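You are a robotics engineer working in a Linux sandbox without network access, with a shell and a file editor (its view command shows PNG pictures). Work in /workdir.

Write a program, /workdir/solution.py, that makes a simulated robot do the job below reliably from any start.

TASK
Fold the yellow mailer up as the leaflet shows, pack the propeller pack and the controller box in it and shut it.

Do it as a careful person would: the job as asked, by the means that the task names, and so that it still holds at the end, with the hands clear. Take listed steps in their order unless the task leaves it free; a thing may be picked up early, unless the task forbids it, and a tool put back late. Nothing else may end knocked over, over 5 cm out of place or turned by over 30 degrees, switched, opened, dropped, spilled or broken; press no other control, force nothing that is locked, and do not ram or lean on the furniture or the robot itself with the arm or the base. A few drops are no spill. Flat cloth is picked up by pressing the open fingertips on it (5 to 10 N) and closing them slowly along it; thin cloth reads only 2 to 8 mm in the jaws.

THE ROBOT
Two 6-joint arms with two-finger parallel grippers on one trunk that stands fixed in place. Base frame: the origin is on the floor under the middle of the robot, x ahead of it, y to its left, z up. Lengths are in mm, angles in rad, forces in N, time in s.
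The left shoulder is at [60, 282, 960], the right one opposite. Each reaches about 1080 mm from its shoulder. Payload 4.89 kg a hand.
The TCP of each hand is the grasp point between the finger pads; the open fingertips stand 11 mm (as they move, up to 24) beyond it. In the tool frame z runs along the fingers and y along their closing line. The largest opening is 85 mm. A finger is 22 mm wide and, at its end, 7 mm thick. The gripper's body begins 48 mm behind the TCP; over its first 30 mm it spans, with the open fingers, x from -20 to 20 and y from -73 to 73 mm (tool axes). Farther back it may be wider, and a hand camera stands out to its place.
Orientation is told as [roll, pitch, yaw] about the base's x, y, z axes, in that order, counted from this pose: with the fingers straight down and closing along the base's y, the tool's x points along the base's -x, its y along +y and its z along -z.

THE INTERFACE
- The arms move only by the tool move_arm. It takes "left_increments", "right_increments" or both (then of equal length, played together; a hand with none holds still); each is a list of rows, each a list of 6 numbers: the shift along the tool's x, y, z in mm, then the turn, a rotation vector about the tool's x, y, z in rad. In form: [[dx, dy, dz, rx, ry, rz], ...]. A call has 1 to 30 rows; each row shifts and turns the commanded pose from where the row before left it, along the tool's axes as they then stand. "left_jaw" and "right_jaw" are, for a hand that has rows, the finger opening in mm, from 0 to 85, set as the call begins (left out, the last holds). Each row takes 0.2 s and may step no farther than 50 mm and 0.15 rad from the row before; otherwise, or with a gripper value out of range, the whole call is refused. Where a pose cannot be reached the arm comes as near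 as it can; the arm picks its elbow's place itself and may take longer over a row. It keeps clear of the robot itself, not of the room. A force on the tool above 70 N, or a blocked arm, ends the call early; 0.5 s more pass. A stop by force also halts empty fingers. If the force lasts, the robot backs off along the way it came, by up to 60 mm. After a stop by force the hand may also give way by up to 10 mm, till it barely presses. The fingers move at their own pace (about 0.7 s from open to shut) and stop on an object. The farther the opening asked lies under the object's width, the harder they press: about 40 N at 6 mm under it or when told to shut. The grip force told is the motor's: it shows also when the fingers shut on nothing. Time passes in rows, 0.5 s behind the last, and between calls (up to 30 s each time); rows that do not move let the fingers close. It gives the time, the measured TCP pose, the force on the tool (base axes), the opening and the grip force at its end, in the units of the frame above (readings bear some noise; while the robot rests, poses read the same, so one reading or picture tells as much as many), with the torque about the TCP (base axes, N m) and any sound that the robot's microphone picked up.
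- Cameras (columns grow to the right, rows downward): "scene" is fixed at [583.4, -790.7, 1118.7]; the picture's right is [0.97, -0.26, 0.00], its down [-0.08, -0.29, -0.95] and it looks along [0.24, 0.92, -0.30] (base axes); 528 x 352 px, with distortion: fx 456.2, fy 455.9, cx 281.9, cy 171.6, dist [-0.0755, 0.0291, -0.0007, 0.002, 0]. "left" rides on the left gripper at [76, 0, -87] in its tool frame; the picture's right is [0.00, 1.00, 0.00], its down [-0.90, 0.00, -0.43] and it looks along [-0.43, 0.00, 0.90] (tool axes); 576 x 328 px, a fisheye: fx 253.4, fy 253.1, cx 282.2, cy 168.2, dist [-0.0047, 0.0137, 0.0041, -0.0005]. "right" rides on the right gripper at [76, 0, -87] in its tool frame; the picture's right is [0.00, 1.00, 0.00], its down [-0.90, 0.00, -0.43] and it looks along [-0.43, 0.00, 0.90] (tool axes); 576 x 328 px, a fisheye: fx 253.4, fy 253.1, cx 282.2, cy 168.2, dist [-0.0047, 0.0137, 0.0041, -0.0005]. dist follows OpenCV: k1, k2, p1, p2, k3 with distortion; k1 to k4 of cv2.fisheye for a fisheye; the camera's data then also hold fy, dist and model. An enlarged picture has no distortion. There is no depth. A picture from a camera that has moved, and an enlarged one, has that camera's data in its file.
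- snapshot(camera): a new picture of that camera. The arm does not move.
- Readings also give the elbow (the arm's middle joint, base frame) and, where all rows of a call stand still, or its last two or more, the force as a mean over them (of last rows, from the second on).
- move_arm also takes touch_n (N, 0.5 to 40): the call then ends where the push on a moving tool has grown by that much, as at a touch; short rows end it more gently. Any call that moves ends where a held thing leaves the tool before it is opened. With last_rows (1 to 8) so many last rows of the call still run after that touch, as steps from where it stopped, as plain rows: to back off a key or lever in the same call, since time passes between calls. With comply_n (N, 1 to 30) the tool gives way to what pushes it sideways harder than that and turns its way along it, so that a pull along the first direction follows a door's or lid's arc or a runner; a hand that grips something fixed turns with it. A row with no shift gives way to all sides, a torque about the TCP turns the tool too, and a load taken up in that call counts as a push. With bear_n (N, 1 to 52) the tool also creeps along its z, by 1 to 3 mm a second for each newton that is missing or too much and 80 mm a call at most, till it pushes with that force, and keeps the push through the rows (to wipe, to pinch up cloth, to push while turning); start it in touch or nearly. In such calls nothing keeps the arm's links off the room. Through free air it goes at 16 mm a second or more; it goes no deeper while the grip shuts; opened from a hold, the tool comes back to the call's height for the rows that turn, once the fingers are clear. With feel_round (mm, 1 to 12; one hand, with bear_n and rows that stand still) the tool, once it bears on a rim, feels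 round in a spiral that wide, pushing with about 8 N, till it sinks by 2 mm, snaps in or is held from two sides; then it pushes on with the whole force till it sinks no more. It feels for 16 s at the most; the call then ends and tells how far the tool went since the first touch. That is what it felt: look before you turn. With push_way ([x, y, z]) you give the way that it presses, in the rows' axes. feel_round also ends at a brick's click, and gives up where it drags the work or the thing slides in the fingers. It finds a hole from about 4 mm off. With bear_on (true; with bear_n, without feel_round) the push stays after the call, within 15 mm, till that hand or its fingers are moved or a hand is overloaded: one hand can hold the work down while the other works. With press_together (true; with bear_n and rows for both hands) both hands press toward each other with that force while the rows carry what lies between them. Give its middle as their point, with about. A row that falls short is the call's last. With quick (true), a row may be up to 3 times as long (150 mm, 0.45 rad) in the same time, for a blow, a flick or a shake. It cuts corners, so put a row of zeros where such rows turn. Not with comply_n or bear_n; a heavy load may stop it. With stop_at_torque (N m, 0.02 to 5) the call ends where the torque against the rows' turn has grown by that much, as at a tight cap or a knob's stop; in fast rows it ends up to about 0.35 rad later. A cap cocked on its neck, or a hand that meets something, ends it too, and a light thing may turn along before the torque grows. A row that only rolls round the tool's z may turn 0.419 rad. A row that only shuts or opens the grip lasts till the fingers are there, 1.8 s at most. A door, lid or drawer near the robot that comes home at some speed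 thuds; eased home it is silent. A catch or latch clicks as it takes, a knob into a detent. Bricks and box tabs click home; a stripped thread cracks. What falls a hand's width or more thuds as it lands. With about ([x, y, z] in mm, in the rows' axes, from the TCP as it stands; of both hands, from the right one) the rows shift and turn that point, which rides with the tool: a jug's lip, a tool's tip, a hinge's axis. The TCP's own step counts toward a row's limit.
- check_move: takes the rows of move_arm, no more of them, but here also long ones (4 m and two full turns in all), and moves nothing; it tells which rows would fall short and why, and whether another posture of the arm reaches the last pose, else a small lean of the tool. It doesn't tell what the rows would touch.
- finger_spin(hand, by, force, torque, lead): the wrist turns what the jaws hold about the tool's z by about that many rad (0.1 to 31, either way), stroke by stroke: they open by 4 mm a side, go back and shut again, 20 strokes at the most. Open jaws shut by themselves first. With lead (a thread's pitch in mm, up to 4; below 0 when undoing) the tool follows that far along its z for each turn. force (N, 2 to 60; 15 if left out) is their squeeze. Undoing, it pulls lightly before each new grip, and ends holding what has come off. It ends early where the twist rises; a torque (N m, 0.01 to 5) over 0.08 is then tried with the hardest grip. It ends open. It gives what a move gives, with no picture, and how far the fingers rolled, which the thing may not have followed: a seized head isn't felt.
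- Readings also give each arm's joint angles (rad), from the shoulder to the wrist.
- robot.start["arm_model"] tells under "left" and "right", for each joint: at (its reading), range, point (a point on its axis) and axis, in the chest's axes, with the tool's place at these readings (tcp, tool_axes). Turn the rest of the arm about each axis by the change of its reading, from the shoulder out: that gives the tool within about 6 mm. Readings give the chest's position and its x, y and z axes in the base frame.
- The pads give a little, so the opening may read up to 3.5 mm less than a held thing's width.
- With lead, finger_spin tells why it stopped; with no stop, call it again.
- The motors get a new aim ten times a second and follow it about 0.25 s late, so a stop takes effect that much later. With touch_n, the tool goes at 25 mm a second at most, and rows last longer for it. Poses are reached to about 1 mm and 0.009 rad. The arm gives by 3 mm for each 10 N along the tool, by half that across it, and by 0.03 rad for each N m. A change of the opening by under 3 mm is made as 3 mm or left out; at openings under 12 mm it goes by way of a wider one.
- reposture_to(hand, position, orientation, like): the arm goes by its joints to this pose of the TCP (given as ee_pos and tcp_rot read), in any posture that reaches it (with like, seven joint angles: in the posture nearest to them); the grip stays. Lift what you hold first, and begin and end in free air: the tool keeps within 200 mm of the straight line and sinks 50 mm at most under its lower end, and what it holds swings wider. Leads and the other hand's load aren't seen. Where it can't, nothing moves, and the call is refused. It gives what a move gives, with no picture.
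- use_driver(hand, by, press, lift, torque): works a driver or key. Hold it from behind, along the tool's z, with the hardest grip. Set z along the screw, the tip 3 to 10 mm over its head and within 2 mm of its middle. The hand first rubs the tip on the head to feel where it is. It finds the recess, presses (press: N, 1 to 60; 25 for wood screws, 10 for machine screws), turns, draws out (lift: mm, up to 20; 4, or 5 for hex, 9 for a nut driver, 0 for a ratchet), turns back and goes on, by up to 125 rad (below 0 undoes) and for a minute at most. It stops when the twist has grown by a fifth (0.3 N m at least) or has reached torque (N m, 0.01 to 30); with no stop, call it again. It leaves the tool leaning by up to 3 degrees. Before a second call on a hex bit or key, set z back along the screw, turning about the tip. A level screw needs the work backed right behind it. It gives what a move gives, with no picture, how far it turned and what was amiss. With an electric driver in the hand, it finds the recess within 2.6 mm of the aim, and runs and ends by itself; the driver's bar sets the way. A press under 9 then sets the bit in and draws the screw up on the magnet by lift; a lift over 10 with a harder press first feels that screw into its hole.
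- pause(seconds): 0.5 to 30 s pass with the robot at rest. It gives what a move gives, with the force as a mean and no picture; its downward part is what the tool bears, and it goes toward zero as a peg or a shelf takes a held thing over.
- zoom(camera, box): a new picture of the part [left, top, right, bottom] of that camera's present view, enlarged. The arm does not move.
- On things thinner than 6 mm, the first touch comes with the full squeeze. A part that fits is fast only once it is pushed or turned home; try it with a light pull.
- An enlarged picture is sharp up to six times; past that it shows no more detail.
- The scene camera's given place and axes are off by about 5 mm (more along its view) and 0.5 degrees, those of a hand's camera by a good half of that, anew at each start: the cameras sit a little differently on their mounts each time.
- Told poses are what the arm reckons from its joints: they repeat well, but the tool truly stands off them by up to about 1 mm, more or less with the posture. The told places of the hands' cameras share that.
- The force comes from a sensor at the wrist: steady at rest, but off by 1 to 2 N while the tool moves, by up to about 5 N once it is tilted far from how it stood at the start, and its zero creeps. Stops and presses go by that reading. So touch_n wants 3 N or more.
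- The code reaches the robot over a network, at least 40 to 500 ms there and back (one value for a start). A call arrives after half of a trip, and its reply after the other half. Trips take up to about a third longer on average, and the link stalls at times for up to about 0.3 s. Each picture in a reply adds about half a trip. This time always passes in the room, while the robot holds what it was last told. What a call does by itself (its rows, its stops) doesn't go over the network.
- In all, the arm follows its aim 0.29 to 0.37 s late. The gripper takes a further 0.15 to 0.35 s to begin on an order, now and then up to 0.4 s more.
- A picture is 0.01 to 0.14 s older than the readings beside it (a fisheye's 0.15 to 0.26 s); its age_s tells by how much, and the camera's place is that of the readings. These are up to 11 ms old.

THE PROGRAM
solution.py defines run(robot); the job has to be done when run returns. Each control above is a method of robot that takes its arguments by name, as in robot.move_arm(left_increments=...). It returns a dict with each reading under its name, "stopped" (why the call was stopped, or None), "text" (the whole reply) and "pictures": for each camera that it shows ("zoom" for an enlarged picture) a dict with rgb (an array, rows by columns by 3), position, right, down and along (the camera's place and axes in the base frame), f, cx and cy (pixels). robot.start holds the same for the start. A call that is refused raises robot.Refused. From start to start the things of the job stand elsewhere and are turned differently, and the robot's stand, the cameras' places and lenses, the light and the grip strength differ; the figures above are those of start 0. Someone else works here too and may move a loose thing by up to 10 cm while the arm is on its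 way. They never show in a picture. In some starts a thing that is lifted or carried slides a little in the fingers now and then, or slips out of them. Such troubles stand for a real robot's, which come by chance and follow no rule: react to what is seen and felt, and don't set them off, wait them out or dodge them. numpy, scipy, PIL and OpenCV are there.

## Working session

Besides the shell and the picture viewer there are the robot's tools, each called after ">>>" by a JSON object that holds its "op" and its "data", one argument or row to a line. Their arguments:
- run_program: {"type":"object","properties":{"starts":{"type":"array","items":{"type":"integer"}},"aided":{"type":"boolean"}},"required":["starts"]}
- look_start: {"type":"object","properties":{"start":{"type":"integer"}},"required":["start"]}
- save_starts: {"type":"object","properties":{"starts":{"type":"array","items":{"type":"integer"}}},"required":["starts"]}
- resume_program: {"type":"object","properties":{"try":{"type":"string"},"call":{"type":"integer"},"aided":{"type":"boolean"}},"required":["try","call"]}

Start 0 reads:
t: 0.0
left_ee_pos: [563.8, 287.7, 1057.3]
left_tcp_rot: [0.0, -0.002, 0.0]
left_force: [0.0, 0.0, 0.0]
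left_wrist_torque: [0.0, 0.0, 0.0]
left_grip_width: 85.2
left_gripper_force: 0.0
left_joint angles: [-0.003, 0.049, 0.0, 1.742, 1.791, 1.571, -0.003]
left_elbow: [81.0, 413.0, 1384.9]
right_ee_pos: [529.3, -184.5, 1087.6]
right_tcp_rot: [0.0, 0.0, 0.0]
right_force: [0.0, 0.0, 0.0]
right_wrist_torque: [0.0, 0.0, 0.0]
right_grip_width: 85.2
right_gripper_force: 0.3
right_joint angles: [0.208, 0.045, 0.0, 1.665, 1.71, 1.571, 0.208]
right_elbow: [77.9, -409.2, 1385.0]
chest position: [-0.0, 0.2, 959.9]
chest axes: [[1.0, 0.0, 0.0], [0.0, 1.0, 0.0], [0.0, 0.0, 1.0]]
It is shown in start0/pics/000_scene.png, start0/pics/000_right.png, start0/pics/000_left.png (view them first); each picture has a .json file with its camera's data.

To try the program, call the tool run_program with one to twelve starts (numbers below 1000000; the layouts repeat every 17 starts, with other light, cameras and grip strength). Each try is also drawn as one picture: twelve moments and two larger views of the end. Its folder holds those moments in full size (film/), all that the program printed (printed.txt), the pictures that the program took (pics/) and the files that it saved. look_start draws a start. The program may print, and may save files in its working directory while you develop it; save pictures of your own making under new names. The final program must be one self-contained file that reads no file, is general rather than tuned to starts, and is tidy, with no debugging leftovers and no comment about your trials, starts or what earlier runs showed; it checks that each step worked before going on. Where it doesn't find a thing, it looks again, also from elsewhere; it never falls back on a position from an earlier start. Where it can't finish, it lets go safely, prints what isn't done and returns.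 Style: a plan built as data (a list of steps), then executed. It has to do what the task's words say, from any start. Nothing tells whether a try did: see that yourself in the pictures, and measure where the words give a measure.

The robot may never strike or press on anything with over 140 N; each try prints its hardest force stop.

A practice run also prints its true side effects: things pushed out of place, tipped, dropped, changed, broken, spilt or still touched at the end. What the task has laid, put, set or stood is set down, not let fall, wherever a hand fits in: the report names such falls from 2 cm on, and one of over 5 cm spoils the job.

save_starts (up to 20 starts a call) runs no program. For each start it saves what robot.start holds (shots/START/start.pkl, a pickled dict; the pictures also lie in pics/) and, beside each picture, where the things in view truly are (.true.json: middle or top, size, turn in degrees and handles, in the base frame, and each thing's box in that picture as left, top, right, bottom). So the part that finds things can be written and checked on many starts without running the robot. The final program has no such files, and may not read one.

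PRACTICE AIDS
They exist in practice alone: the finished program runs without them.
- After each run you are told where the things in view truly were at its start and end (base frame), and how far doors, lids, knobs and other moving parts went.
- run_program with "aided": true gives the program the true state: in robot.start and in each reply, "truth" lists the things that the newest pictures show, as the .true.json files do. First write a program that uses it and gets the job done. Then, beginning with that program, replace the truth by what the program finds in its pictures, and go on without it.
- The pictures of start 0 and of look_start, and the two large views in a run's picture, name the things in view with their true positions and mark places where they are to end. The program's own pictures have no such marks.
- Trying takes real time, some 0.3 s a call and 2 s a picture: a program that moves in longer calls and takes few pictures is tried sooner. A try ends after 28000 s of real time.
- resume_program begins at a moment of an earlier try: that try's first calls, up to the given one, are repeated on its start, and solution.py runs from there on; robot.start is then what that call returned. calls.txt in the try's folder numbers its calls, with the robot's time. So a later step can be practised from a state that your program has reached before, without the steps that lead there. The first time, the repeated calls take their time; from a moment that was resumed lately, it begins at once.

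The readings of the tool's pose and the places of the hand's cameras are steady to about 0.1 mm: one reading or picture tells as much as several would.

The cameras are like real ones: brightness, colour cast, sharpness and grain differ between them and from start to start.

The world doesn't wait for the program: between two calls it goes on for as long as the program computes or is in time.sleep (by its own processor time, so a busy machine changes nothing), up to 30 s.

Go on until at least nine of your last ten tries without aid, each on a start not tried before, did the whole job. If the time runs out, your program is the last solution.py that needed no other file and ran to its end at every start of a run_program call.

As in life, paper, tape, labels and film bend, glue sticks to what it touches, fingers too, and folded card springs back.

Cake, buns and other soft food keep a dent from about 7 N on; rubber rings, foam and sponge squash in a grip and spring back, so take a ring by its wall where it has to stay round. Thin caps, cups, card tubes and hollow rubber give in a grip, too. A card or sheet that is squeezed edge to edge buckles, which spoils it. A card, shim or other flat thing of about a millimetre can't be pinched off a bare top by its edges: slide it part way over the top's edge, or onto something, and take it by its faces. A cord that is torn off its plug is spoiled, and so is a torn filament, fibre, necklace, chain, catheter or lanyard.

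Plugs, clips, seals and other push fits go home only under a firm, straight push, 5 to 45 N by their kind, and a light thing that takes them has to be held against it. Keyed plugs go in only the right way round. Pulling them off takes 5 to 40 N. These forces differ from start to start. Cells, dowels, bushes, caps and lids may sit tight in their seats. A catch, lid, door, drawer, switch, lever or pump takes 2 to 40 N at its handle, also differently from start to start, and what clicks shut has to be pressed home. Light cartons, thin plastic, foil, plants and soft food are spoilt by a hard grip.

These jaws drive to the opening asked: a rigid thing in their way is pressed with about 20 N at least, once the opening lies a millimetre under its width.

```bash
cd /workdir; ls -laR . | head -50; cat start0/pics/*.json; nproc; free -g; python3 -V
```

```text
.:
total 16
drwxr-xr-x  4 agent agent 4096 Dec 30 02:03 .
drwxr-xr-x 22 root  root  4096 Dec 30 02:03 ..
drwxr-xr-x  2 agent agent 4096 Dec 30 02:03 pics
drwxr-xr-x  3 agent agent 4096 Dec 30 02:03 start0

./pics:
total 8
drwxr-xr-x 2 agent agent 4096 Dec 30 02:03 .
drwxr-xr-x 4 agent agent 4096 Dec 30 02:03 ..

./start0:
total 12
drwxr-xr-x 3 agent agent 4096 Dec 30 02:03 .
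drwxr-xr-x 4 agent agent 4096 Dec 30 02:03 ..
drwxr-xr-x 2 agent agent 4096 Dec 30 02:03 pics

./start0/pics:
total 768
drwxr-xr-x 2 agent agent   4096 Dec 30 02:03 .
drwxr-xr-x 3 agent agent   4096 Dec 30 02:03 ..
-rw-r--r-- 1 agent agent    270 Jan  1  1970 000_left.json
-rw-r--r-- 1 agent agent 269566 Jan  1  1970 000_left.png
-rw-r--r-- 1 agent agent    270 Jan  1  1970 000_right.json
-rw-r--r-- 1 agent agent 252959 Jan  1  1970 000_right.png
-rw-r--r-- 1 agent agent    275 Jan  1  1970 000_scene.json
-rw-r--r-- 1 agent agent 240889 Jan  1  1970 000_scene.png
{"position": [487.7, 288.7, 1144.4], "right": [-0.0013, 1.0, -0.0011], "down": [0.903, 0.0017, 0.4296], "along": [0.4296, -0.0005, -0.903], "f": 253.4, "cx": 282.2, "cy": 168.2, "fy": 253.1, "dist": [-0.0047, 0.0137, 0.0041, -0.0005], "model": "fisheye", "age_s": 0.239}{"position": [453.4, -184.6, 1174.0], "right": [-0.0013, 1.0, -0.0007], "down": [0.9035, 0.0014, 0.4286], "along": [0.4286, -0.0, -0.9035], "f": 253.4, "cx": 282.2, "cy": 168.2, "fy": 253.1, "dist": [-0.0047, 0.0137, 0.0041, -0.0005], "model": "fisheye", "age_s": 0.255}{"position": [583.4, -790.7, 1118.7], "right": [0.9665, -0.2568, 0.0], "down": [-0.0777, -0.2923, -0.9532], "along": [0.2448, 0.9212, -0.3025], "f": 456.2, "cx": 281.9, "cy": 171.6, "fy": 455.9, "dist": [-0.0755, 0.0291, -0.0007, 0.002, 0], "model": "radial", "age_s": 0.079}2
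               total        used        free      shared  buff/cache   available
Mem:               3           0           3           0           0           3
Swap:              0           0           0
Python 3.13.15
```

View /workdir/start0/pics/000_scene.png

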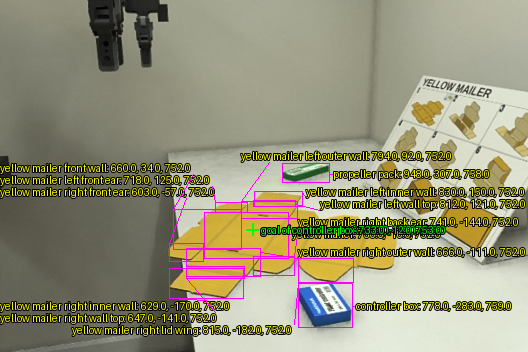

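View /workdir/start0/pics/000_right.png

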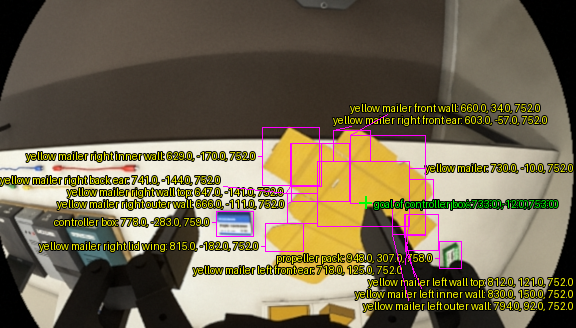

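View /workdir/start0/pics/000_left.png

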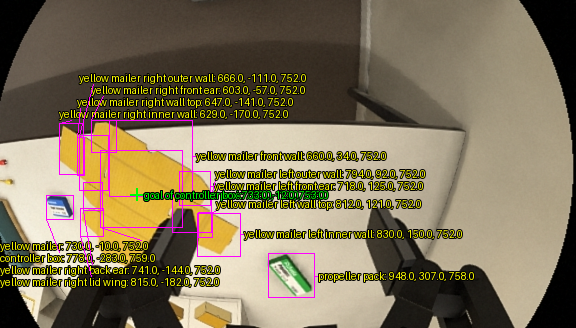

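>>> {"op": "save_starts", "data": {
  "starts": [0,1,2,3,4,5,6,7,8,9,10,11,12,13,14,15,16]
}}

```text
shots/0: start.pkl, pics/000_scene.true.json, pics/000_right.true.json, pics/000_left.true.json
shots/1: start.pkl, pics/000_scene.true.json, pics/000_right.true.json, pics/000_left.true.json
shots/2: start.pkl, pics/000_scene.true.json, pics/000_right.true.json, pics/000_left.true.json
shots/3: start.pkl, pics/000_scene.true.json, pics/000_right.true.json, pics/000_left.true.json
shots/4: start.pkl, pics/000_scene.true.json, pics/000_right.true.json, pics/000_left.true.json
shots/5: start.pkl, pics/000_scene.true.json, pics/000_right.true.json, pics/000_left.true.json
shots/6: start.pkl, pics/000_scene.true.json, pics/000_right.true.json, pics/000_left.true.json
shots/7: start.pkl, pics/000_scene.true.json, pics/000_right.true.json, pics/000_left.true.json
shots/8: start.pkl, pics/000_scene.true.json, pics/000_right.true.json, pics/000_left.true.json
shots/9: start.pkl, pics/000_scene.true.json, pics/000_right.true.json, pics/000_left.true.json
shots/10: start.pkl, pics/000_scene.true.json, pics/000_right.true.json, pics/000_left.true.json
shots/11: start.pkl, pics/000_scene.true.json, pics/000_right.true.json, pics/000_left.true.json
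shots/12: start.pkl, pics/000_scene.true.json, pics/000_right.true.json, pics/000_left.true.json
shots/13: start.pkl, pics/000_scene.true.json, pics/000_right.true.json, pics/000_left.true.json
shots/14: start.pkl, pics/000_scene.true.json, pics/000_right.true.json, pics/000_left.true.json
shots/15: start.pkl, pics/000_scene.true.json, pics/000_right.true.json, pics/000_left.true.json
shots/16: start.pkl, pics/000_scene.true.json, pics/000_right.true.json, pics/000_left.true.json
```

```bash
cd /workdir; ls -R shots/0; cat shots/0/pics/000_scene.true.json; echo; cat shots/0/pics/000_right.true.json; echo; python3 -c "
import pickle
d=pickle.load(open('shots/0/start.pkl','rb'))
for k,v in d.items():
    if k=='pictures':
        for c,p in v.items():
            print(c,{a:(b if a!='rgb' else b.shape) for a,b in p.items()})
    else: print(k,v)
"
```

```text
shots/0:
pics
start.pkl

shots/0/pics:
000_left.json
000_left.png
000_left.true.json
000_right.json
000_right.png
000_right.true.json
000_scene.json
000_scene.png
000_scene.true.json
{"time_s": 0.0, "things": [{"name": "yellow mailer", "centre": [730.0, -10.0, 752.0], "size": [176.0, 103.0, 3.0], "yaw": -122.0, "tilt": 0, "foot_top_z": [750.0, 753.0], "box": [204, 212, 288, 258]}, {"name": "propeller pack", "centre": [948.0, 307.0, 758.0], "size": [132.0, 46.0, 17.0], "yaw": 28.0, "tilt": 0, "foot_top_z": [750.0, 767.0], "box": [282, 163, 329, 182]}, {"name": "yellow mailer inside", "top": [733.0, -12.0, 753.0], "size": [132.0, 76.0], "yaw": -122.0}, {"name": "controller box", "centre": [778.0, -283.0, 759.0], "size": [70.0, 52.0, 18.0], "yaw": 90.0, "tilt": 0, "foot_top_z": [750.0, 768.0], "box": [298, 283, 352, 327]}, {"name": "yellow mailer right inner wall", "centre": [629.0, -170.0, 752.0], "handles": [[617.0,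 -189.0, 752.0]], "moves": "turns", "axis": [-0.85, 0.53, 0.0], "pivot": [645.0, -144.0, 752.0], "now": -0.0, "shut_open": [90.0, 0.0], "box": [169, 268, 243, 298]}, {"name": "yellow mailer right wall top", "centre": [647.0, -141.0, 752.0], "moves": "turns", "axis": [-0.85, 0.53, 0.0], "pivot": [649.0, -138.0, 752.0], "now": -0.0, "shut_open": [90.0, 0.0], "box": [186, 266, 244, 278]}, {"name": "yellow mailer right front ear", "centre": [603.0, -57.0, 752.0], "handles": [[598.0, -74.0, 752.0]], "moves": "turns", "axis": [-0.85, 0.53, 0.0], "pivot": [614.0, -37.0, 752.0], "now": -0.0, "shut_open": [90.0, 0.0], "box": [169, 243, 203, 261]}, {"name": "yellow mailer right outer wall", "centre": [666.0, -111.0, 752.0], "moves": "turns", "axis": [-0.85, 0.53, 0.0], "pivot": [683.0, -85.0, 752.0], "now": 0.0, "shut_open": [90.0, 0.0], "box": [186, 248, 260, 276]}, {"name": "yellow mailer left front ear", "centre": [718.0, 125.0, 752.0], "handles": [[730.0, 137.0, 752.0]], "moves": "turns", "axis": [0.85, -0.53, 0.0], "pivot": [704.0, 107.0, 752.0], "now": -0.0, "shut_open": [90.0, 0.0], "box": [215, 202, 247, 212]}, {"name": "yellow mailer right back ear", "centre": [741.0, -144.0, 752.0], "handles": [[729.0, -157.0, 752.0]], "moves": "turns", "axis": [-0.85, 0.53, 0.0], "pivot": [755.0, -126.0, 752.0], "now": -0.0, "shut_open": [90.0, 0.0], "box": [253, 256, 294, 275]}, {"name": "yellow mailer front wall", "centre": [660.0, 34.0, 752.0], "moves": "turns", "axis": [0.53, 0.85, 0.0], "pivot": [686.0, 18.0, 752.0], "now": -0.0, "shut_open": [90.0, 0.0], "box": [173, 209, 241, 249]}, {"name": "yellow mailer left wall top", "centre": [812.0, 121.0, 752.0], "moves": "turns", "axis": [0.85, -0.53, 0.0], "pivot": [810.0, 118.0, 752.0], "now": -0.0, "shut_open": [90.0, 0.0], "box": [253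, 200, 295, 206]}, {"name": "yellow mailer left inner wall", "centre": [830.0, 150.0, 752.0], "handles": [[843.0, 170.0, 752.0]], "moves": "turns", "axis": [0.85, -0.53, 0.0], "pivot": [814.0, 124.0, 752.0], "now": -0.0, "shut_open": [90.0, 0.0], "box": [254, 191, 302, 206]}, {"name": "yellow mailer left outer wall", "centre": [794.0, 92.0, 752.0], "moves": "turns", "axis": [0.85, -0.53, 0.0], "pivot": [777.0, 65.0, 752.0], "now": 0.0, "shut_open": [90.0, 0.0], "box": [241, 201, 297, 218]}, {"name": "yellow mailer right lid wing", "centre": [815.0, -182.0, 752.0], "handles": [[812.0, -207.0, 752.0]], "moves": "turns", "axis": [-0.85, 0.53, 0.0], "pivot": [826.0, -162.0, 752.0], "now": -0.0, "shut_open": [90.0, 0.0], "box": [298, 258, 353, 282]}]}
{"time_s": 0.0, "things": [{"name": "yellow mailer", "centre": [730.0, -10.0, 752.0], "size": [176.0, 103.0, 3.0], "yaw": -122.0, "tilt": 0, "foot_top_z": [750.0, 753.0], "box": [317, 161, 409, 226]}, {"name": "propeller pack", "centre": [948.0, 307.0, 758.0], "size": [132.0, 46.0, 17.0], "yaw": 28.0, "tilt": 0, "foot_top_z": [750.0, 767.0], "box": [439, 241, 461, 268]}, {"name": "yellow mailer inside", "top": [733.0, -12.0, 753.0], "size": [132.0, 76.0], "yaw": -122.0}, {"name": "controller box", "centre": [778.0, -283.0, 759.0], "size": [70.0, 52.0, 18.0], "yaw": 90.0, "tilt": 0, "foot_top_z": [750.0, 768.0], "box": [216, 211, 253, 236]}, {"name": "yellow mailer right inner wall", "centre": [629.0, -170.0, 752.0], "handles": [[617.0, -189.0, 752.0]], "moves": "turns", "axis": [-0.85, 0.53, 0.0], "pivot": [645.0, -144.0, 752.0], "now": -0.0, "shut_open": [90.0, 0.0], "box": [262, 127, 319, 185]}, {"name": "yellow mailer right wall top", "centre": [647.0, -141.0, 752.0], "moves": "turns", "axis": [-0.85, 0.53, 0.0], "pivot": [649.0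, -138.0, 752.0], "now": -0.0, "shut_open": [90.0, 0.0], "box": [290, 143, 321, 186]}, {"name": "yellow mailer right front ear", "centre": [603.0, -57.0, 752.0], "handles": [[598.0, -74.0, 752.0]], "moves": "turns", "axis": [-0.85, 0.53, 0.0], "pivot": [614.0, -37.0, 752.0], "now": -0.0, "shut_open": [90.0, 0.0], "box": [333, 130, 370, 161]}, {"name": "yellow mailer right outer wall", "centre": [666.0, -111.0, 752.0], "moves": "turns", "axis": [-0.85, 0.53, 0.0], "pivot": [683.0, -85.0, 752.0], "now": 0.0, "shut_open": [90.0, 0.0], "box": [291, 143, 349, 201]}, {"name": "yellow mailer left front ear", "centre": [718.0, 125.0, 752.0], "handles": [[730.0, 137.0, 752.0]], "moves": "turns", "axis": [0.85, -0.53, 0.0], "pivot": [704.0, 107.0, 752.0], "now": -0.0, "shut_open": [90.0, 0.0], "box": [409, 179, 433, 208]}, {"name": "yellow mailer right back ear", "centre": [741.0, -144.0, 752.0], "handles": [[729.0, -157.0, 752.0]], "moves": "turns", "axis": [-0.85, 0.53, 0.0], "pivot": [755.0, -126.0, 752.0], "now": -0.0, "shut_open": [90.0, 0.0], "box": [287, 193, 317, 223]}, {"name": "yellow mailer front wall", "centre": [660.0, 34.0, 752.0], "moves": "turns", "axis": [0.53, 0.85, 0.0], "pivot": [686.0, 18.0, 752.0], "now": -0.0, "shut_open": [90.0, 0.0], "box": [350, 135, 425, 203]}, {"name": "yellow mailer left wall top", "centre": [812.0, 121.0, 752.0], "moves": "turns", "axis": [0.85, -0.53, 0.0], "pivot": [810.0, 118.0, 752.0], "now": -0.0, "shut_open": [90.0, 0.0], "box": [404, 214, 425, 235]}, {"name": "yellow mailer left inner wall", "centre": [830.0, 150.0, 752.0], "handles": [[843.0, 170.0, 752.0]], "moves": "turns", "axis": [0.85, -0.53, 0.0], "pivot": [814.0, 124.0, 752.0], "now": -0.0, "shut_open": [90.0, 0.0], "box": [405, 214, 438, 250]}, {"name": "yellow mailer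 left outer wall", "centre": [794.0, 92.0, 752.0], "moves": "turns", "axis": [0.85, -0.53, 0.0], "pivot": [777.0, 65.0, 752.0], "now": 0.0, "shut_open": [90.0, 0.0], "box": [392, 201, 425, 234]}, {"name": "yellow mailer right lid wing", "centre": [815.0, -182.0, 752.0], "handles": [[812.0, -207.0, 752.0]], "moves": "turns", "axis": [-0.85, 0.53, 0.0], "pivot": [826.0, -162.0, 752.0], "now": -0.0, "shut_open": [90.0, 0.0], "box": [265, 223, 303, 251]}]}
stopped None
text t: 0.0
left_ee_pos: [563.8, 287.7, 1057.3]
left_tcp_rot: [0.0, -0.002, 0.0]
left_force: [0.0, 0.0, 0.0]
left_wrist_torque: [0.0, 0.0, 0.0]
left_grip_width: 85.2
left_gripper_force: 0.0
left_joint angles: [-0.003, 0.049, 0.0, 1.742, 1.791, 1.571, -0.003]
left_elbow: [81.0, 413.0, 1384.9]
right_ee_pos: [529.3, -184.5, 1087.6]
right_tcp_rot: [0.0, 0.0, 0.0]
right_force: [0.0, 0.0, 0.0]
right_wrist_torque: [0.0, 0.0, 0.0]
right_grip_width: 85.2
right_gripper_force: 0.3
right_joint angles: [0.208, 0.045, 0.0, 1.665, 1.71, 1.571, 0.208]
right_elbow: [77.9, -409.2, 1385.0]
chest position: [-0.0, 0.2, 959.9]
chest axes: [[1.0, 0.0, 0.0], [0.0, 1.0, 0.0], [0.0, 0.0, 1.0]]
t 0.0
left_ee_pos [563.8, 287.7, 1057.3]
left_tcp_rot [0.0, -0.002, 0.0]
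left_force [0.0, 0.0, 0.0]
left_wrist_torque [0.0, 0.0, 0.0]
left_grip_width 85.2
left_gripper_force 0.0
left_joint angles [-0.003, 0.049, 0.0, 1.742, 1.791, 1.571, -0.003]
left_elbow [81.0, 413.0, 1384.9]
right_ee_pos [529.3, -184.5, 1087.6]
right_tcp_rot [0.0, 0.0, 0.0]
right_force [0.0, 0.0, 0.0]
right_wrist_torque [0.0, 0.0, 0.0]
right_grip_width 85.2
right_gripper_force 0.3
right_joint angles [0.208, 0.045, 0.0, 1.665, 1.71, 1.571, 0.208]
right_elbow [77.9, -409.2, 1385.0]
chest position [-0.0, 0.2, 959.9]
chest axes [[1.0, 0.0, 0.0], [0.0, 1.0, 0.0], [0.0, 0.0, 1.0]]
scene {'position': array([ 583.4, -790.7, 1118.7]), 'right': array([ 0.9665, -0.2568,  0.    ]), 'down': array([-0.0777, -0.2923, -0.9532]), 'along': array([ 0.2448,  0.9212, -0.3025]), 'f': 456.2, 'cx': 281.9, 'cy': 171.6, 'fy': 455.9, 'dist': array([-0.0755,  0.0291, -0.0007,  0.002 ,  0.    ]), 'model': 'radial', 'age_s': 0.079, 'rgb': (352, 528, 3)}
right {'position': array([ 453.4, -184.6, 1174. ]), 'right': array([-1.3e-03,  1.0e+00, -7.0e-04]), 'down': array([0.9035, 0.0014, 0.4286]), 'along': array([ 0.4286, -0.    , -0.9035]), 'f': 253.4, 'cx': 282.2, 'cy': 168.2, 'fy': 253.1, 'dist': array([-0.0047,  0.0137,  0.0041, -0.0005]), 'model': 'fisheye', 'age_s': 0.255, 'rgb': (328, 576, 3)}
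left {'position': array([ 487.7,  288.7, 1144.4]), 'right': array([-0.0013,  1.    , -0.0011]), 'down': array([0.903 , 0.0017, 0.4296]), 'along': array([ 4.296e-01, -5.000e-04, -9.030e-01]), 'f': 253.4, 'cx': 282.2, 'cy': 168.2, 'fy': 253.1, 'dist': array([-0.0047,  0.0137,  0.0041, -0.0005]), 'model': 'fisheye', 'age_s': 0.239, 'rgb': (328, 576, 3)}
arm_model {'left': {'at': [-0.00314, 0.04835, 0.0, 1.74166, 1.79088, 1.57045, -0.00297], 'range': [[-2.96706, 2.96706], [-1.65806, 1.95477], [0.0, 0.0], [0.03491, 2.86234], [-1.15192, 4.76475], [-2.96706, 2.96706], [-3.05433, 3.05433]], 'point': [[60.0, 420.0, 0.0], [60.4, 282.0, 0.0], [60.4, 282.0, 0.0], [80.6, 413.1, 424.5], [463.2, 414.2, 339.3], [463.6, 287.2, 339.3], [563.7, 287.5, 239.4]], 'axis': [[0.0, 0.0, -1.0], [-0.0031, 1.0, 0.0], [0.0, 0.0, 0.0], [-0.0031, 1.0, 0.0], [0.0031, -1.0, 0.0], [1.0, 0.0031, 0.0009], [-0.0009, 0.0003, 1.0]], 'slides': [False, False, False, False, False, False, False], 'tcp': [563.8, 287.5, 97.3], 'tool_axes': [[-1.0, -0.0001, -0.0009], [-0.0001, 1.0, -0.0003], [0.0009, -0.0003, -1.0]]}, 'right': {'at': [0.207, 0.04608, 0.0, 1.66504, 1.71095, 1.57062, 0.20735], 'range': [[-2.96706, 2.96706], [-1.65806, 1.95477], [0.0, 0.0], [0.03491, 2.86234], [-1.15192, 4.76475], [-2.96706, 2.96706], [-3.05433, 3.05433]], 'point': [[60.0, -420.0, 0.0], [31.6, -284.9, 0.0], [31.6, -284.9, 0.0], [77.8, -409.1, 424.5], [457.6, -329.3, 369.7], [431.5, -205.0, 369.7], [529.3, -184.5, 269.7]], 'axis': [[0.0, 0.0, 1.0], [-0.2056, 0.9786, 0.0], [0.0, 0.0, 0.0], [-0.2056, 0.9786, 0.0], [0.2056, -0.9786, 0.0], [-0.9786, -0.2056, 0.0002], [-0.0003, 0.0002, -1.0]], 'slides': [False, False, False, False, False, False, False], 'tcp': [529.3, -184.4, 127.6], 'tool_axes': [[-1.0, 0.0002, 0.0003], [0.0002, 1.0, 0.0002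], [-0.0003, 0.0002, -1.0]]}}
```

```bash
cd /workdir; python3 -c "
from PIL import Image
ims=[Image.open(f'shots/{i}/pics/000_scene.png') for i in range(17)]
print([i.size for i in ims])
W=528;H=352
for n,sel in enumerate([range(0,9),range(9,17)]):
    o=Image.new('RGB',(W*3,H*3))
    for k,i in enumerate(sel): o.paste(ims[i].resize((W,H)),((k%3)*W,(k//3)*H))
    o.save(f'/tmp/m{n}.png')
"; pip list 2>/dev/null
```

```text
[(528, 352), (528, 352), (528, 352), (528, 352), (528, 352), (528, 352), (528, 352), (528, 352), (528, 352), (528, 352), (528, 352), (528, 352), (528, 352), (528, 352), (528, 352), (528, 352), (528, 352)]
```

View /tmp/m0.png

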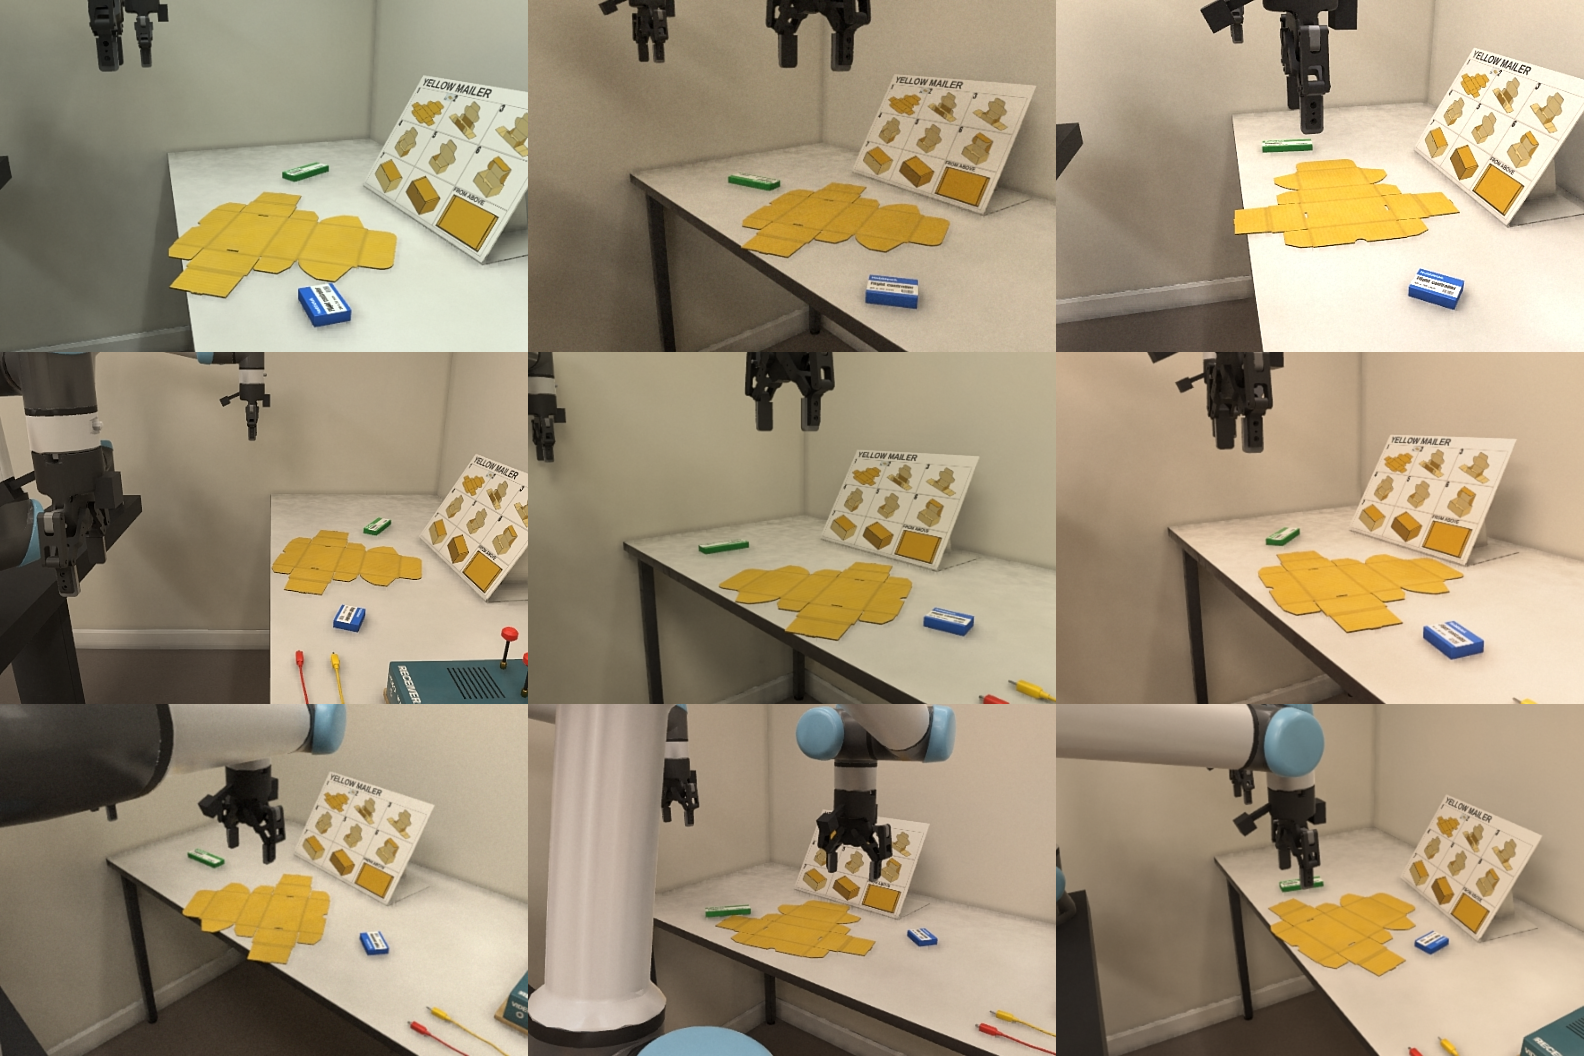

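View /tmp/m1.png

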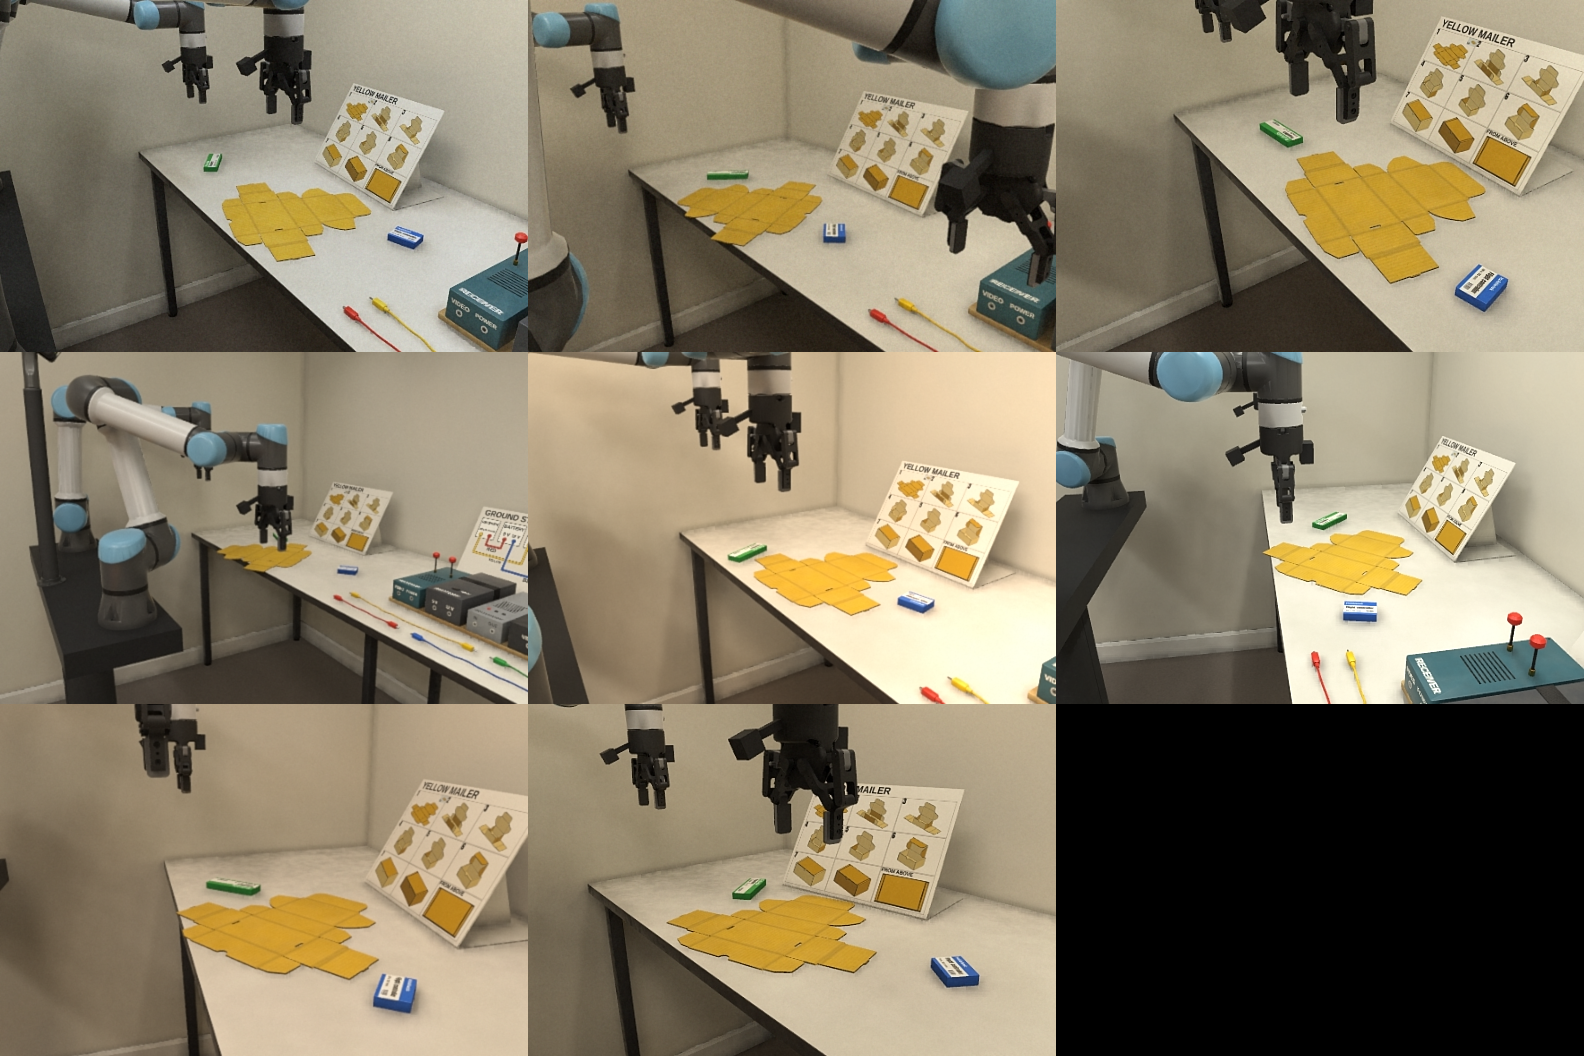

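```bash
cd /workdir; python3 -c "
import json,pickle,numpy as np
for i in range(17):
    T={}
    for c in ['scene','left','right']:
        for t in json.load(open(f'shots/{i}/pics/000_{c}.true.json'))['things']:
            T[t['name']]=t
    d=pickle.load(open(f'shots/{i}/start.pkl','rb'))
    print(i,[ (n[:12],T[n].get('centre'),T[n]['size'],T[n]['yaw']) for n in ['yellow mailer','propeller pack','controller box'] if n in T])
    print('    ',d['left_ee_pos'],d['left_tcp_rot'],d['right_ee_pos'],d['right_tcp_rot'],d['chest position'],d['pictures']['scene']['position'])
    if i==0: allT=set()
    allT|=set(T)
print(allT)
"
cat > solution.py <<'E'
import numpy as np
def run(robot):
    r=robot.zoom(camera='scene',box=[360,70,528,270])
    r=robot.zoom(camera='scene',box=[400,90,490,150])
    r=robot.zoom(camera='scene',box=[160,180,410,310])
E
```

```text
0 [('yellow maile', [730.0, -10.0, 752.0], [176.0, 103.0, 3.0], -122.0), ('propeller pa', [948.0, 307.0, 758.0], [132.0, 46.0, 17.0], 28.0), ('controller b', [778.0, -283.0, 759.0], [70.0, 52.0, 18.0], 90.0)]
     [563.8, 287.7, 1057.3] [0.0, -0.002, 0.0] [529.3, -184.5, 1087.6] [0.0, 0.0, 0.0] [-0.0, 0.2, 959.9] [ 583.4 -790.7 1118.7]
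1 [('yellow maile', [807.0, 186.0, 752.0], [176.0, 103.0, 3.0], -152.0), ('propeller pa', [815.0, 440.0, 758.0], [132.0, 46.0, 17.0], 110.0), ('controller b', [677.0, -147.0, 759.0], [70.0, 52.0, 18.0], -51.0)]
     [583.9, 469.4, 1068.8] [0.0, 0.0, 0.0] [545.9, -128.4, 1078.6] [0.0, -0.002, 0.0] [0.1, -0.0, 960.0] [ 217.1 -538.4 1094.8]
2 [('yellow maile', [797.0, -49.0, 752.0], [176.0, 103.0, 3.0], -2.0), ('propeller pa', [732.0, 334.0, 758.0], [132.0, 46.0, 17.0], -6.0), ('controller b', [862.0, -325.0, 759.0], [70.0, 52.0, 18.0], -41.0)]
     [616.6, 204.1, 1067.0] [0.0, 0.002, 0.005] [662.6, -361.4, 1057.2] [-0.002, 0.0, 0.001] [0.0, 0.0, 960.2] [ 584.2 -833.1 1190.9]
3 [('yellow maile', [789.0, 75.0, 752.0], [176.0, 103.0, 3.0], -107.0), ('propeller pa', [1000.0, 315.0, 758.0], [132.0, 46.0, 17.0], 56.0), ('controller b', [814.0, -266.0, 759.0], [70.0, 52.0, 18.0], -113.0)]
     [593.6, 302.3, 1058.0] [-0.002, -0.002, 0.0] [420.1, -589.8, 1018.3] [0.0, 0.0, 0.0] [-0.0, -0.1, 959.9] [  651.3 -1100.6  1251. ]
4 [('yellow maile', [805.0, -47.0, 752.0], [176.0, 103.0, 3.0], 29.0), ('propeller pa', [788.0, 425.0, 758.0], [132.0, 46.0, 17.0], 176.0), ('controller b', [818.0, -273.0, 759.0], [70.0, 52.0, 18.0], -76.0)]
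     [395.3, 614.7, 1011.7] [0.0, 0.0, -0.002] [516.0, -218.7, 1085.2] [0.0, 0.0, 0.0] [-0.1, -0.2, 959.9] [ 162.4 -689.7 1077.1]
5 [('yellow maile', [747.0, -32.0, 751.0], [176.0, 103.0, 3.0], -101.0), ('propeller pa', [825.0, 320.0, 758.0], [132.0, 46.0, 17.0], 44.0), ('controller b', [760.0, -348.0, 759.0], [70.0, 52.0, 18.0], -101.0)]
     [652.6, 244.2, 1029.8] [0.0, 0.0, -0.002] [505.3, -241.6, 1029.1] [0.0, 0.0, 0.0] [-0.1, 0.1, 960.1] [ 309.1 -761.1 1052.8]
6 [('yellow maile', [828.0, 77.0, 752.0], [176.0, 103.0, 3.0], 33.0), ('propeller pa', [877.0, 488.0, 758.0], [132.0, 46.0, 17.0], -85.0), ('controller b', [870.0, -183.0, 759.0], [70.0, 52.0, 18.0], 52.0)]
     [497.9, 356.8, 1052.6] [0.002, 0.002, 0.0] [549.9, -104.0, 1084.7] [0.002, 0.002, 0.002] [-0.0, 0.0, 960.1] [  46.6 -676.2 1429.5]
7 [('yellow maile', [768.0, 114.0, 752.0], [176.0, 103.0, 3.0], -76.0), ('propeller pa', [759.0, 360.0, 760.0], [132.0, 46.0, 17.0], -38.0), ('controller b', [951.0, -176.0, 759.0], [70.0, 52.0, 18.0], -127.0)]
     [581.0, 326.9, 1061.6] [0.0, 0.0, 0.0] [589.2, -191.0, 1021.3] [0.0, -0.002, 0.0] [-0.1, -0.2, 960.1] [-112.2 -646.8 1256.2]
8 [('yellow maile', [721.0, 57.0, 751.0], [176.0, 103.0, 3.0], -77.0), ('propeller pa', [772.0, 348.0, 758.0], [132.0, 46.0, 17.0], -11.0), ('controller b', [910.0, -124.0, 759.0], [70.0, 52.0, 18.0], -168.0)]
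     [613.0, 361.4, 1058.5] [0.0, 0.0, 0.004] [522.9, -200.8, 1063.6] [0.002, 0.0, 0.0] [0.1, -0.0, 959.9] [ 237.3 -884.4 1385.1]
9 [('yellow maile', [738.0, -72.0, 752.0], [176.0, 103.0, 3.0], -106.0), ('propeller pa', [775.0, 363.0, 758.0], [132.0, 46.0, 17.0], 57.0), ('controller b', [945.0, -361.0, 759.0], [70.0, 52.0, 18.0], -73.0)]
     [696.3, 281.6, 1012.4] [0.0, 0.0, 0.0] [649.2, -273.5, 1091.2] [0.0, 0.0, 0.0] [0.0, -0.0, 960.1] [  150.5 -1033.4  1334.2]
10 [('yellow maile', [784.0, 176.0, 752.0], [176.0, 103.0, 3.0], 28.0), ('propeller pa', [828.0, 486.0, 758.0], [132.0, 46.0, 17.0], 144.0), ('controller b', [808.0, -61.0, 759.0], [70.0, 52.0, 18.0], -132.0)]
     [470.1, 398.5, 994.6] [0.0, 0.0, 0.0] [555.2, -598.3, 1009.6] [-0.002, 0.002, -0.002] [-0.1, -0.3, 960.2] [ 131.9 -811.  1251.9]
11 [('yellow maile', [746.0, 37.0, 751.0], [176.0, 103.0, 3.0], -102.0), ('propeller pa', [776.0, 390.0, 758.0], [132.0, 46.0, 17.0], 93.0), ('controller b', [761.0, -263.0, 759.0], [70.0, 52.0, 18.0], -169.0)]
     [625.8, 352.2, 1043.6] [0.0, 0.0, 0.0] [534.3, -169.9, 1090.2] [-0.002, 0.0, 0.002] [0.1, -0.1, 960.1] [ 285.2 -562.7 1278.2]
12 [('yellow maile', [800.0, 27.0, 752.0], [176.0, 103.0, 3.0], 33.0), ('propeller pa', [970.0, 287.0, 758.0], [132.0, 46.0, 17.0], -109.0), ('controller b', [910.0, -300.0, 759.0], [70.0, 52.0, 18.0], -51.0)]
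     [533.0, 174.4, 1088.0] [0.0, 0.002, 0.0] [394.0, -609.3, 1002.9] [0.0, 0.002, 0.0] [-0.1, -0.1, 960.0] [ -199.2 -1610.4  1304.8]
13 [('yellow maile', [755.0, 24.0, 752.0], [176.0, 103.0, 3.0], -87.0), ('propeller pa', [701.0, 290.0, 758.0], [132.0, 46.0, 17.0], -156.0), ('controller b', [881.0, -240.0, 759.0], [70.0, 52.0, 18.0], 103.0)]
     [594.5, 281.3, 1096.8] [0.0, -0.002, 0.0] [517.4, -216.1, 1083.4] [0.0, 0.0, 0.0] [-0.1, 0.1, 959.9] [ 122.  -945.  1243.4]
14 [('yellow maile', [767.0, -112.0, 752.0], [176.0, 103.0, 3.0], -44.0), ('propeller pa', [804.0, 217.0, 758.0], [132.0, 46.0, 17.0], 44.0), ('controller b', [769.0, -357.0, 759.0], [70.0, 52.0, 18.0], -15.0)]
     [614.4, 179.1, 1022.4] [0.0, 0.0, 0.0] [612.9, -396.3, 1012.5] [0.0, 0.002, 0.0] [-0.0, 0.1, 960.0] [  558.1 -1204.1  1282.9]
15 [('yellow maile', [746.0, -50.0, 751.0], [176.0, 103.0, 3.0], -58.0), ('propeller pa', [743.0, 241.0, 758.0], [132.0, 46.0, 17.0], 136.0), ('controller b', [863.0, -329.0, 759.0], [70.0, 52.0, 18.0], -129.0)]
     [639.7, 284.4, 1003.9] [0.0, 0.0, 0.001] [549.3, -327.8, 1086.7] [0.0, 0.0, 0.002] [-0.0, 0.2, 960.1] [ 526.9 -842.4 1111.6]
16 [('yellow maile', [751.0, 65.0, 752.0], [176.0, 103.0, 3.0], -72.0), ('propeller pa', [899.0, 332.0, 758.0], [132.0, 46.0, 17.0], -142.0), ('controller b', [888.0, -271.0, 759.0], [70.0, 52.0, 18.0], -124.0)]
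     [670.6, 356.8, 995.2] [0.0, -0.002, 0.001] [635.5, -208.0, 1009.0] [0.0, 0.0, 0.0] [-0.1, -0.0, 959.9] [ 269.1 -640.1 1101.2]
{'yellow mailer left outer wall', 'yellow mailer left lid wing', 'yellow mailer inside', 'yellow mailer front wall', 'controller box', 'yellow mailer left wall top', 'yellow mailer right lid wing', 'yellow mailer right front ear', 'yellow mailer left back ear', 'yellow mailer left front ear', 'yellow mailer back wall', 'yellow mailer lid', 'yellow mailer', 'yellow mailer left inner wall', 'yellow mailer tuck flap', 'yellow mailer right wall top', 'yellow mailer right inner wall', 'red plug', 'yellow mailer right back ear', 'propeller pack', 'yellow plug', 'yellow mailer right outer wall'}
```

```bash
cd /workdir; mkdir -p dev; cat > solution.py <<'E'
import numpy as np, pickle
from scipy.spatial.transform import Rotation as Ro
R0=np.diag([-1.,1,-1])
def Rof(rpy): return Ro.from_euler('xyz',rpy).as_matrix()@R0
def run(robot):
    st=robot.start
    pose={h:(np.array(st[h+'_ee_pos']),Rof(st[h+'_tcp_rot'])) for h in ('left','right')}
    def go(h,p,R,**k):
        p0,Ra=pose[h]; p=np.array(p,float)
        rv=Ro.from_matrix(Ra.T@R).as_rotvec()
        n=int(max(1,np.ceil(np.linalg.norm(p-p0)/40),np.ceil(np.linalg.norm(rv)/0.14)))
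        rows=[];Rc=Ra
        for i in range(n):
            rows.append(list(Rc.T@(p-p0)/n)+list(rv/n)); Rc=Rc@Ro.from_rotvec(rv/n).as_matrix()
        rows+= [[0]*6]*2
        r=getattr(robot,'move_arm')(**{h+'_increments':rows},**k)
        pose[h]=(p,R); print(r['text']); print(list(r['pictures'].keys()))
        return r
    print([k for k in dir(robot) if not k.startswith('_')])
    go('left',[560,450,1100],Rof([0,0,0]))
    go('right',[800,-50,1000],Rof([0,-0.9,-0.2]))
    robot.snapshot(camera='right')
    robot.zoom(camera='right',box=[188,60,388,260])
    go('right',[800,-50,1000],Rof([0,0.43,0]))
    robot.snapshot(camera='right')
    robot.zoom(camera='scene',box=[360,40,528,230])
    robot.zoom(camera='scene',box=[390,60,480,120])
    robot.zoom(camera='scene',box=[440,70,528,135])
    robot.zoom(camera='scene',box=[375,95,465,155])
    robot.zoom(camera='scene',box=[430,110,520,170])
    robot.zoom(camera='scene',box=[360,120,450,180])
    robot.zoom(camera='scene',box=[400,150,500,225])
    pickle.dump(st.get('truth'),open('truth.pkl','wb'))
E
```

```text
(no output)
```

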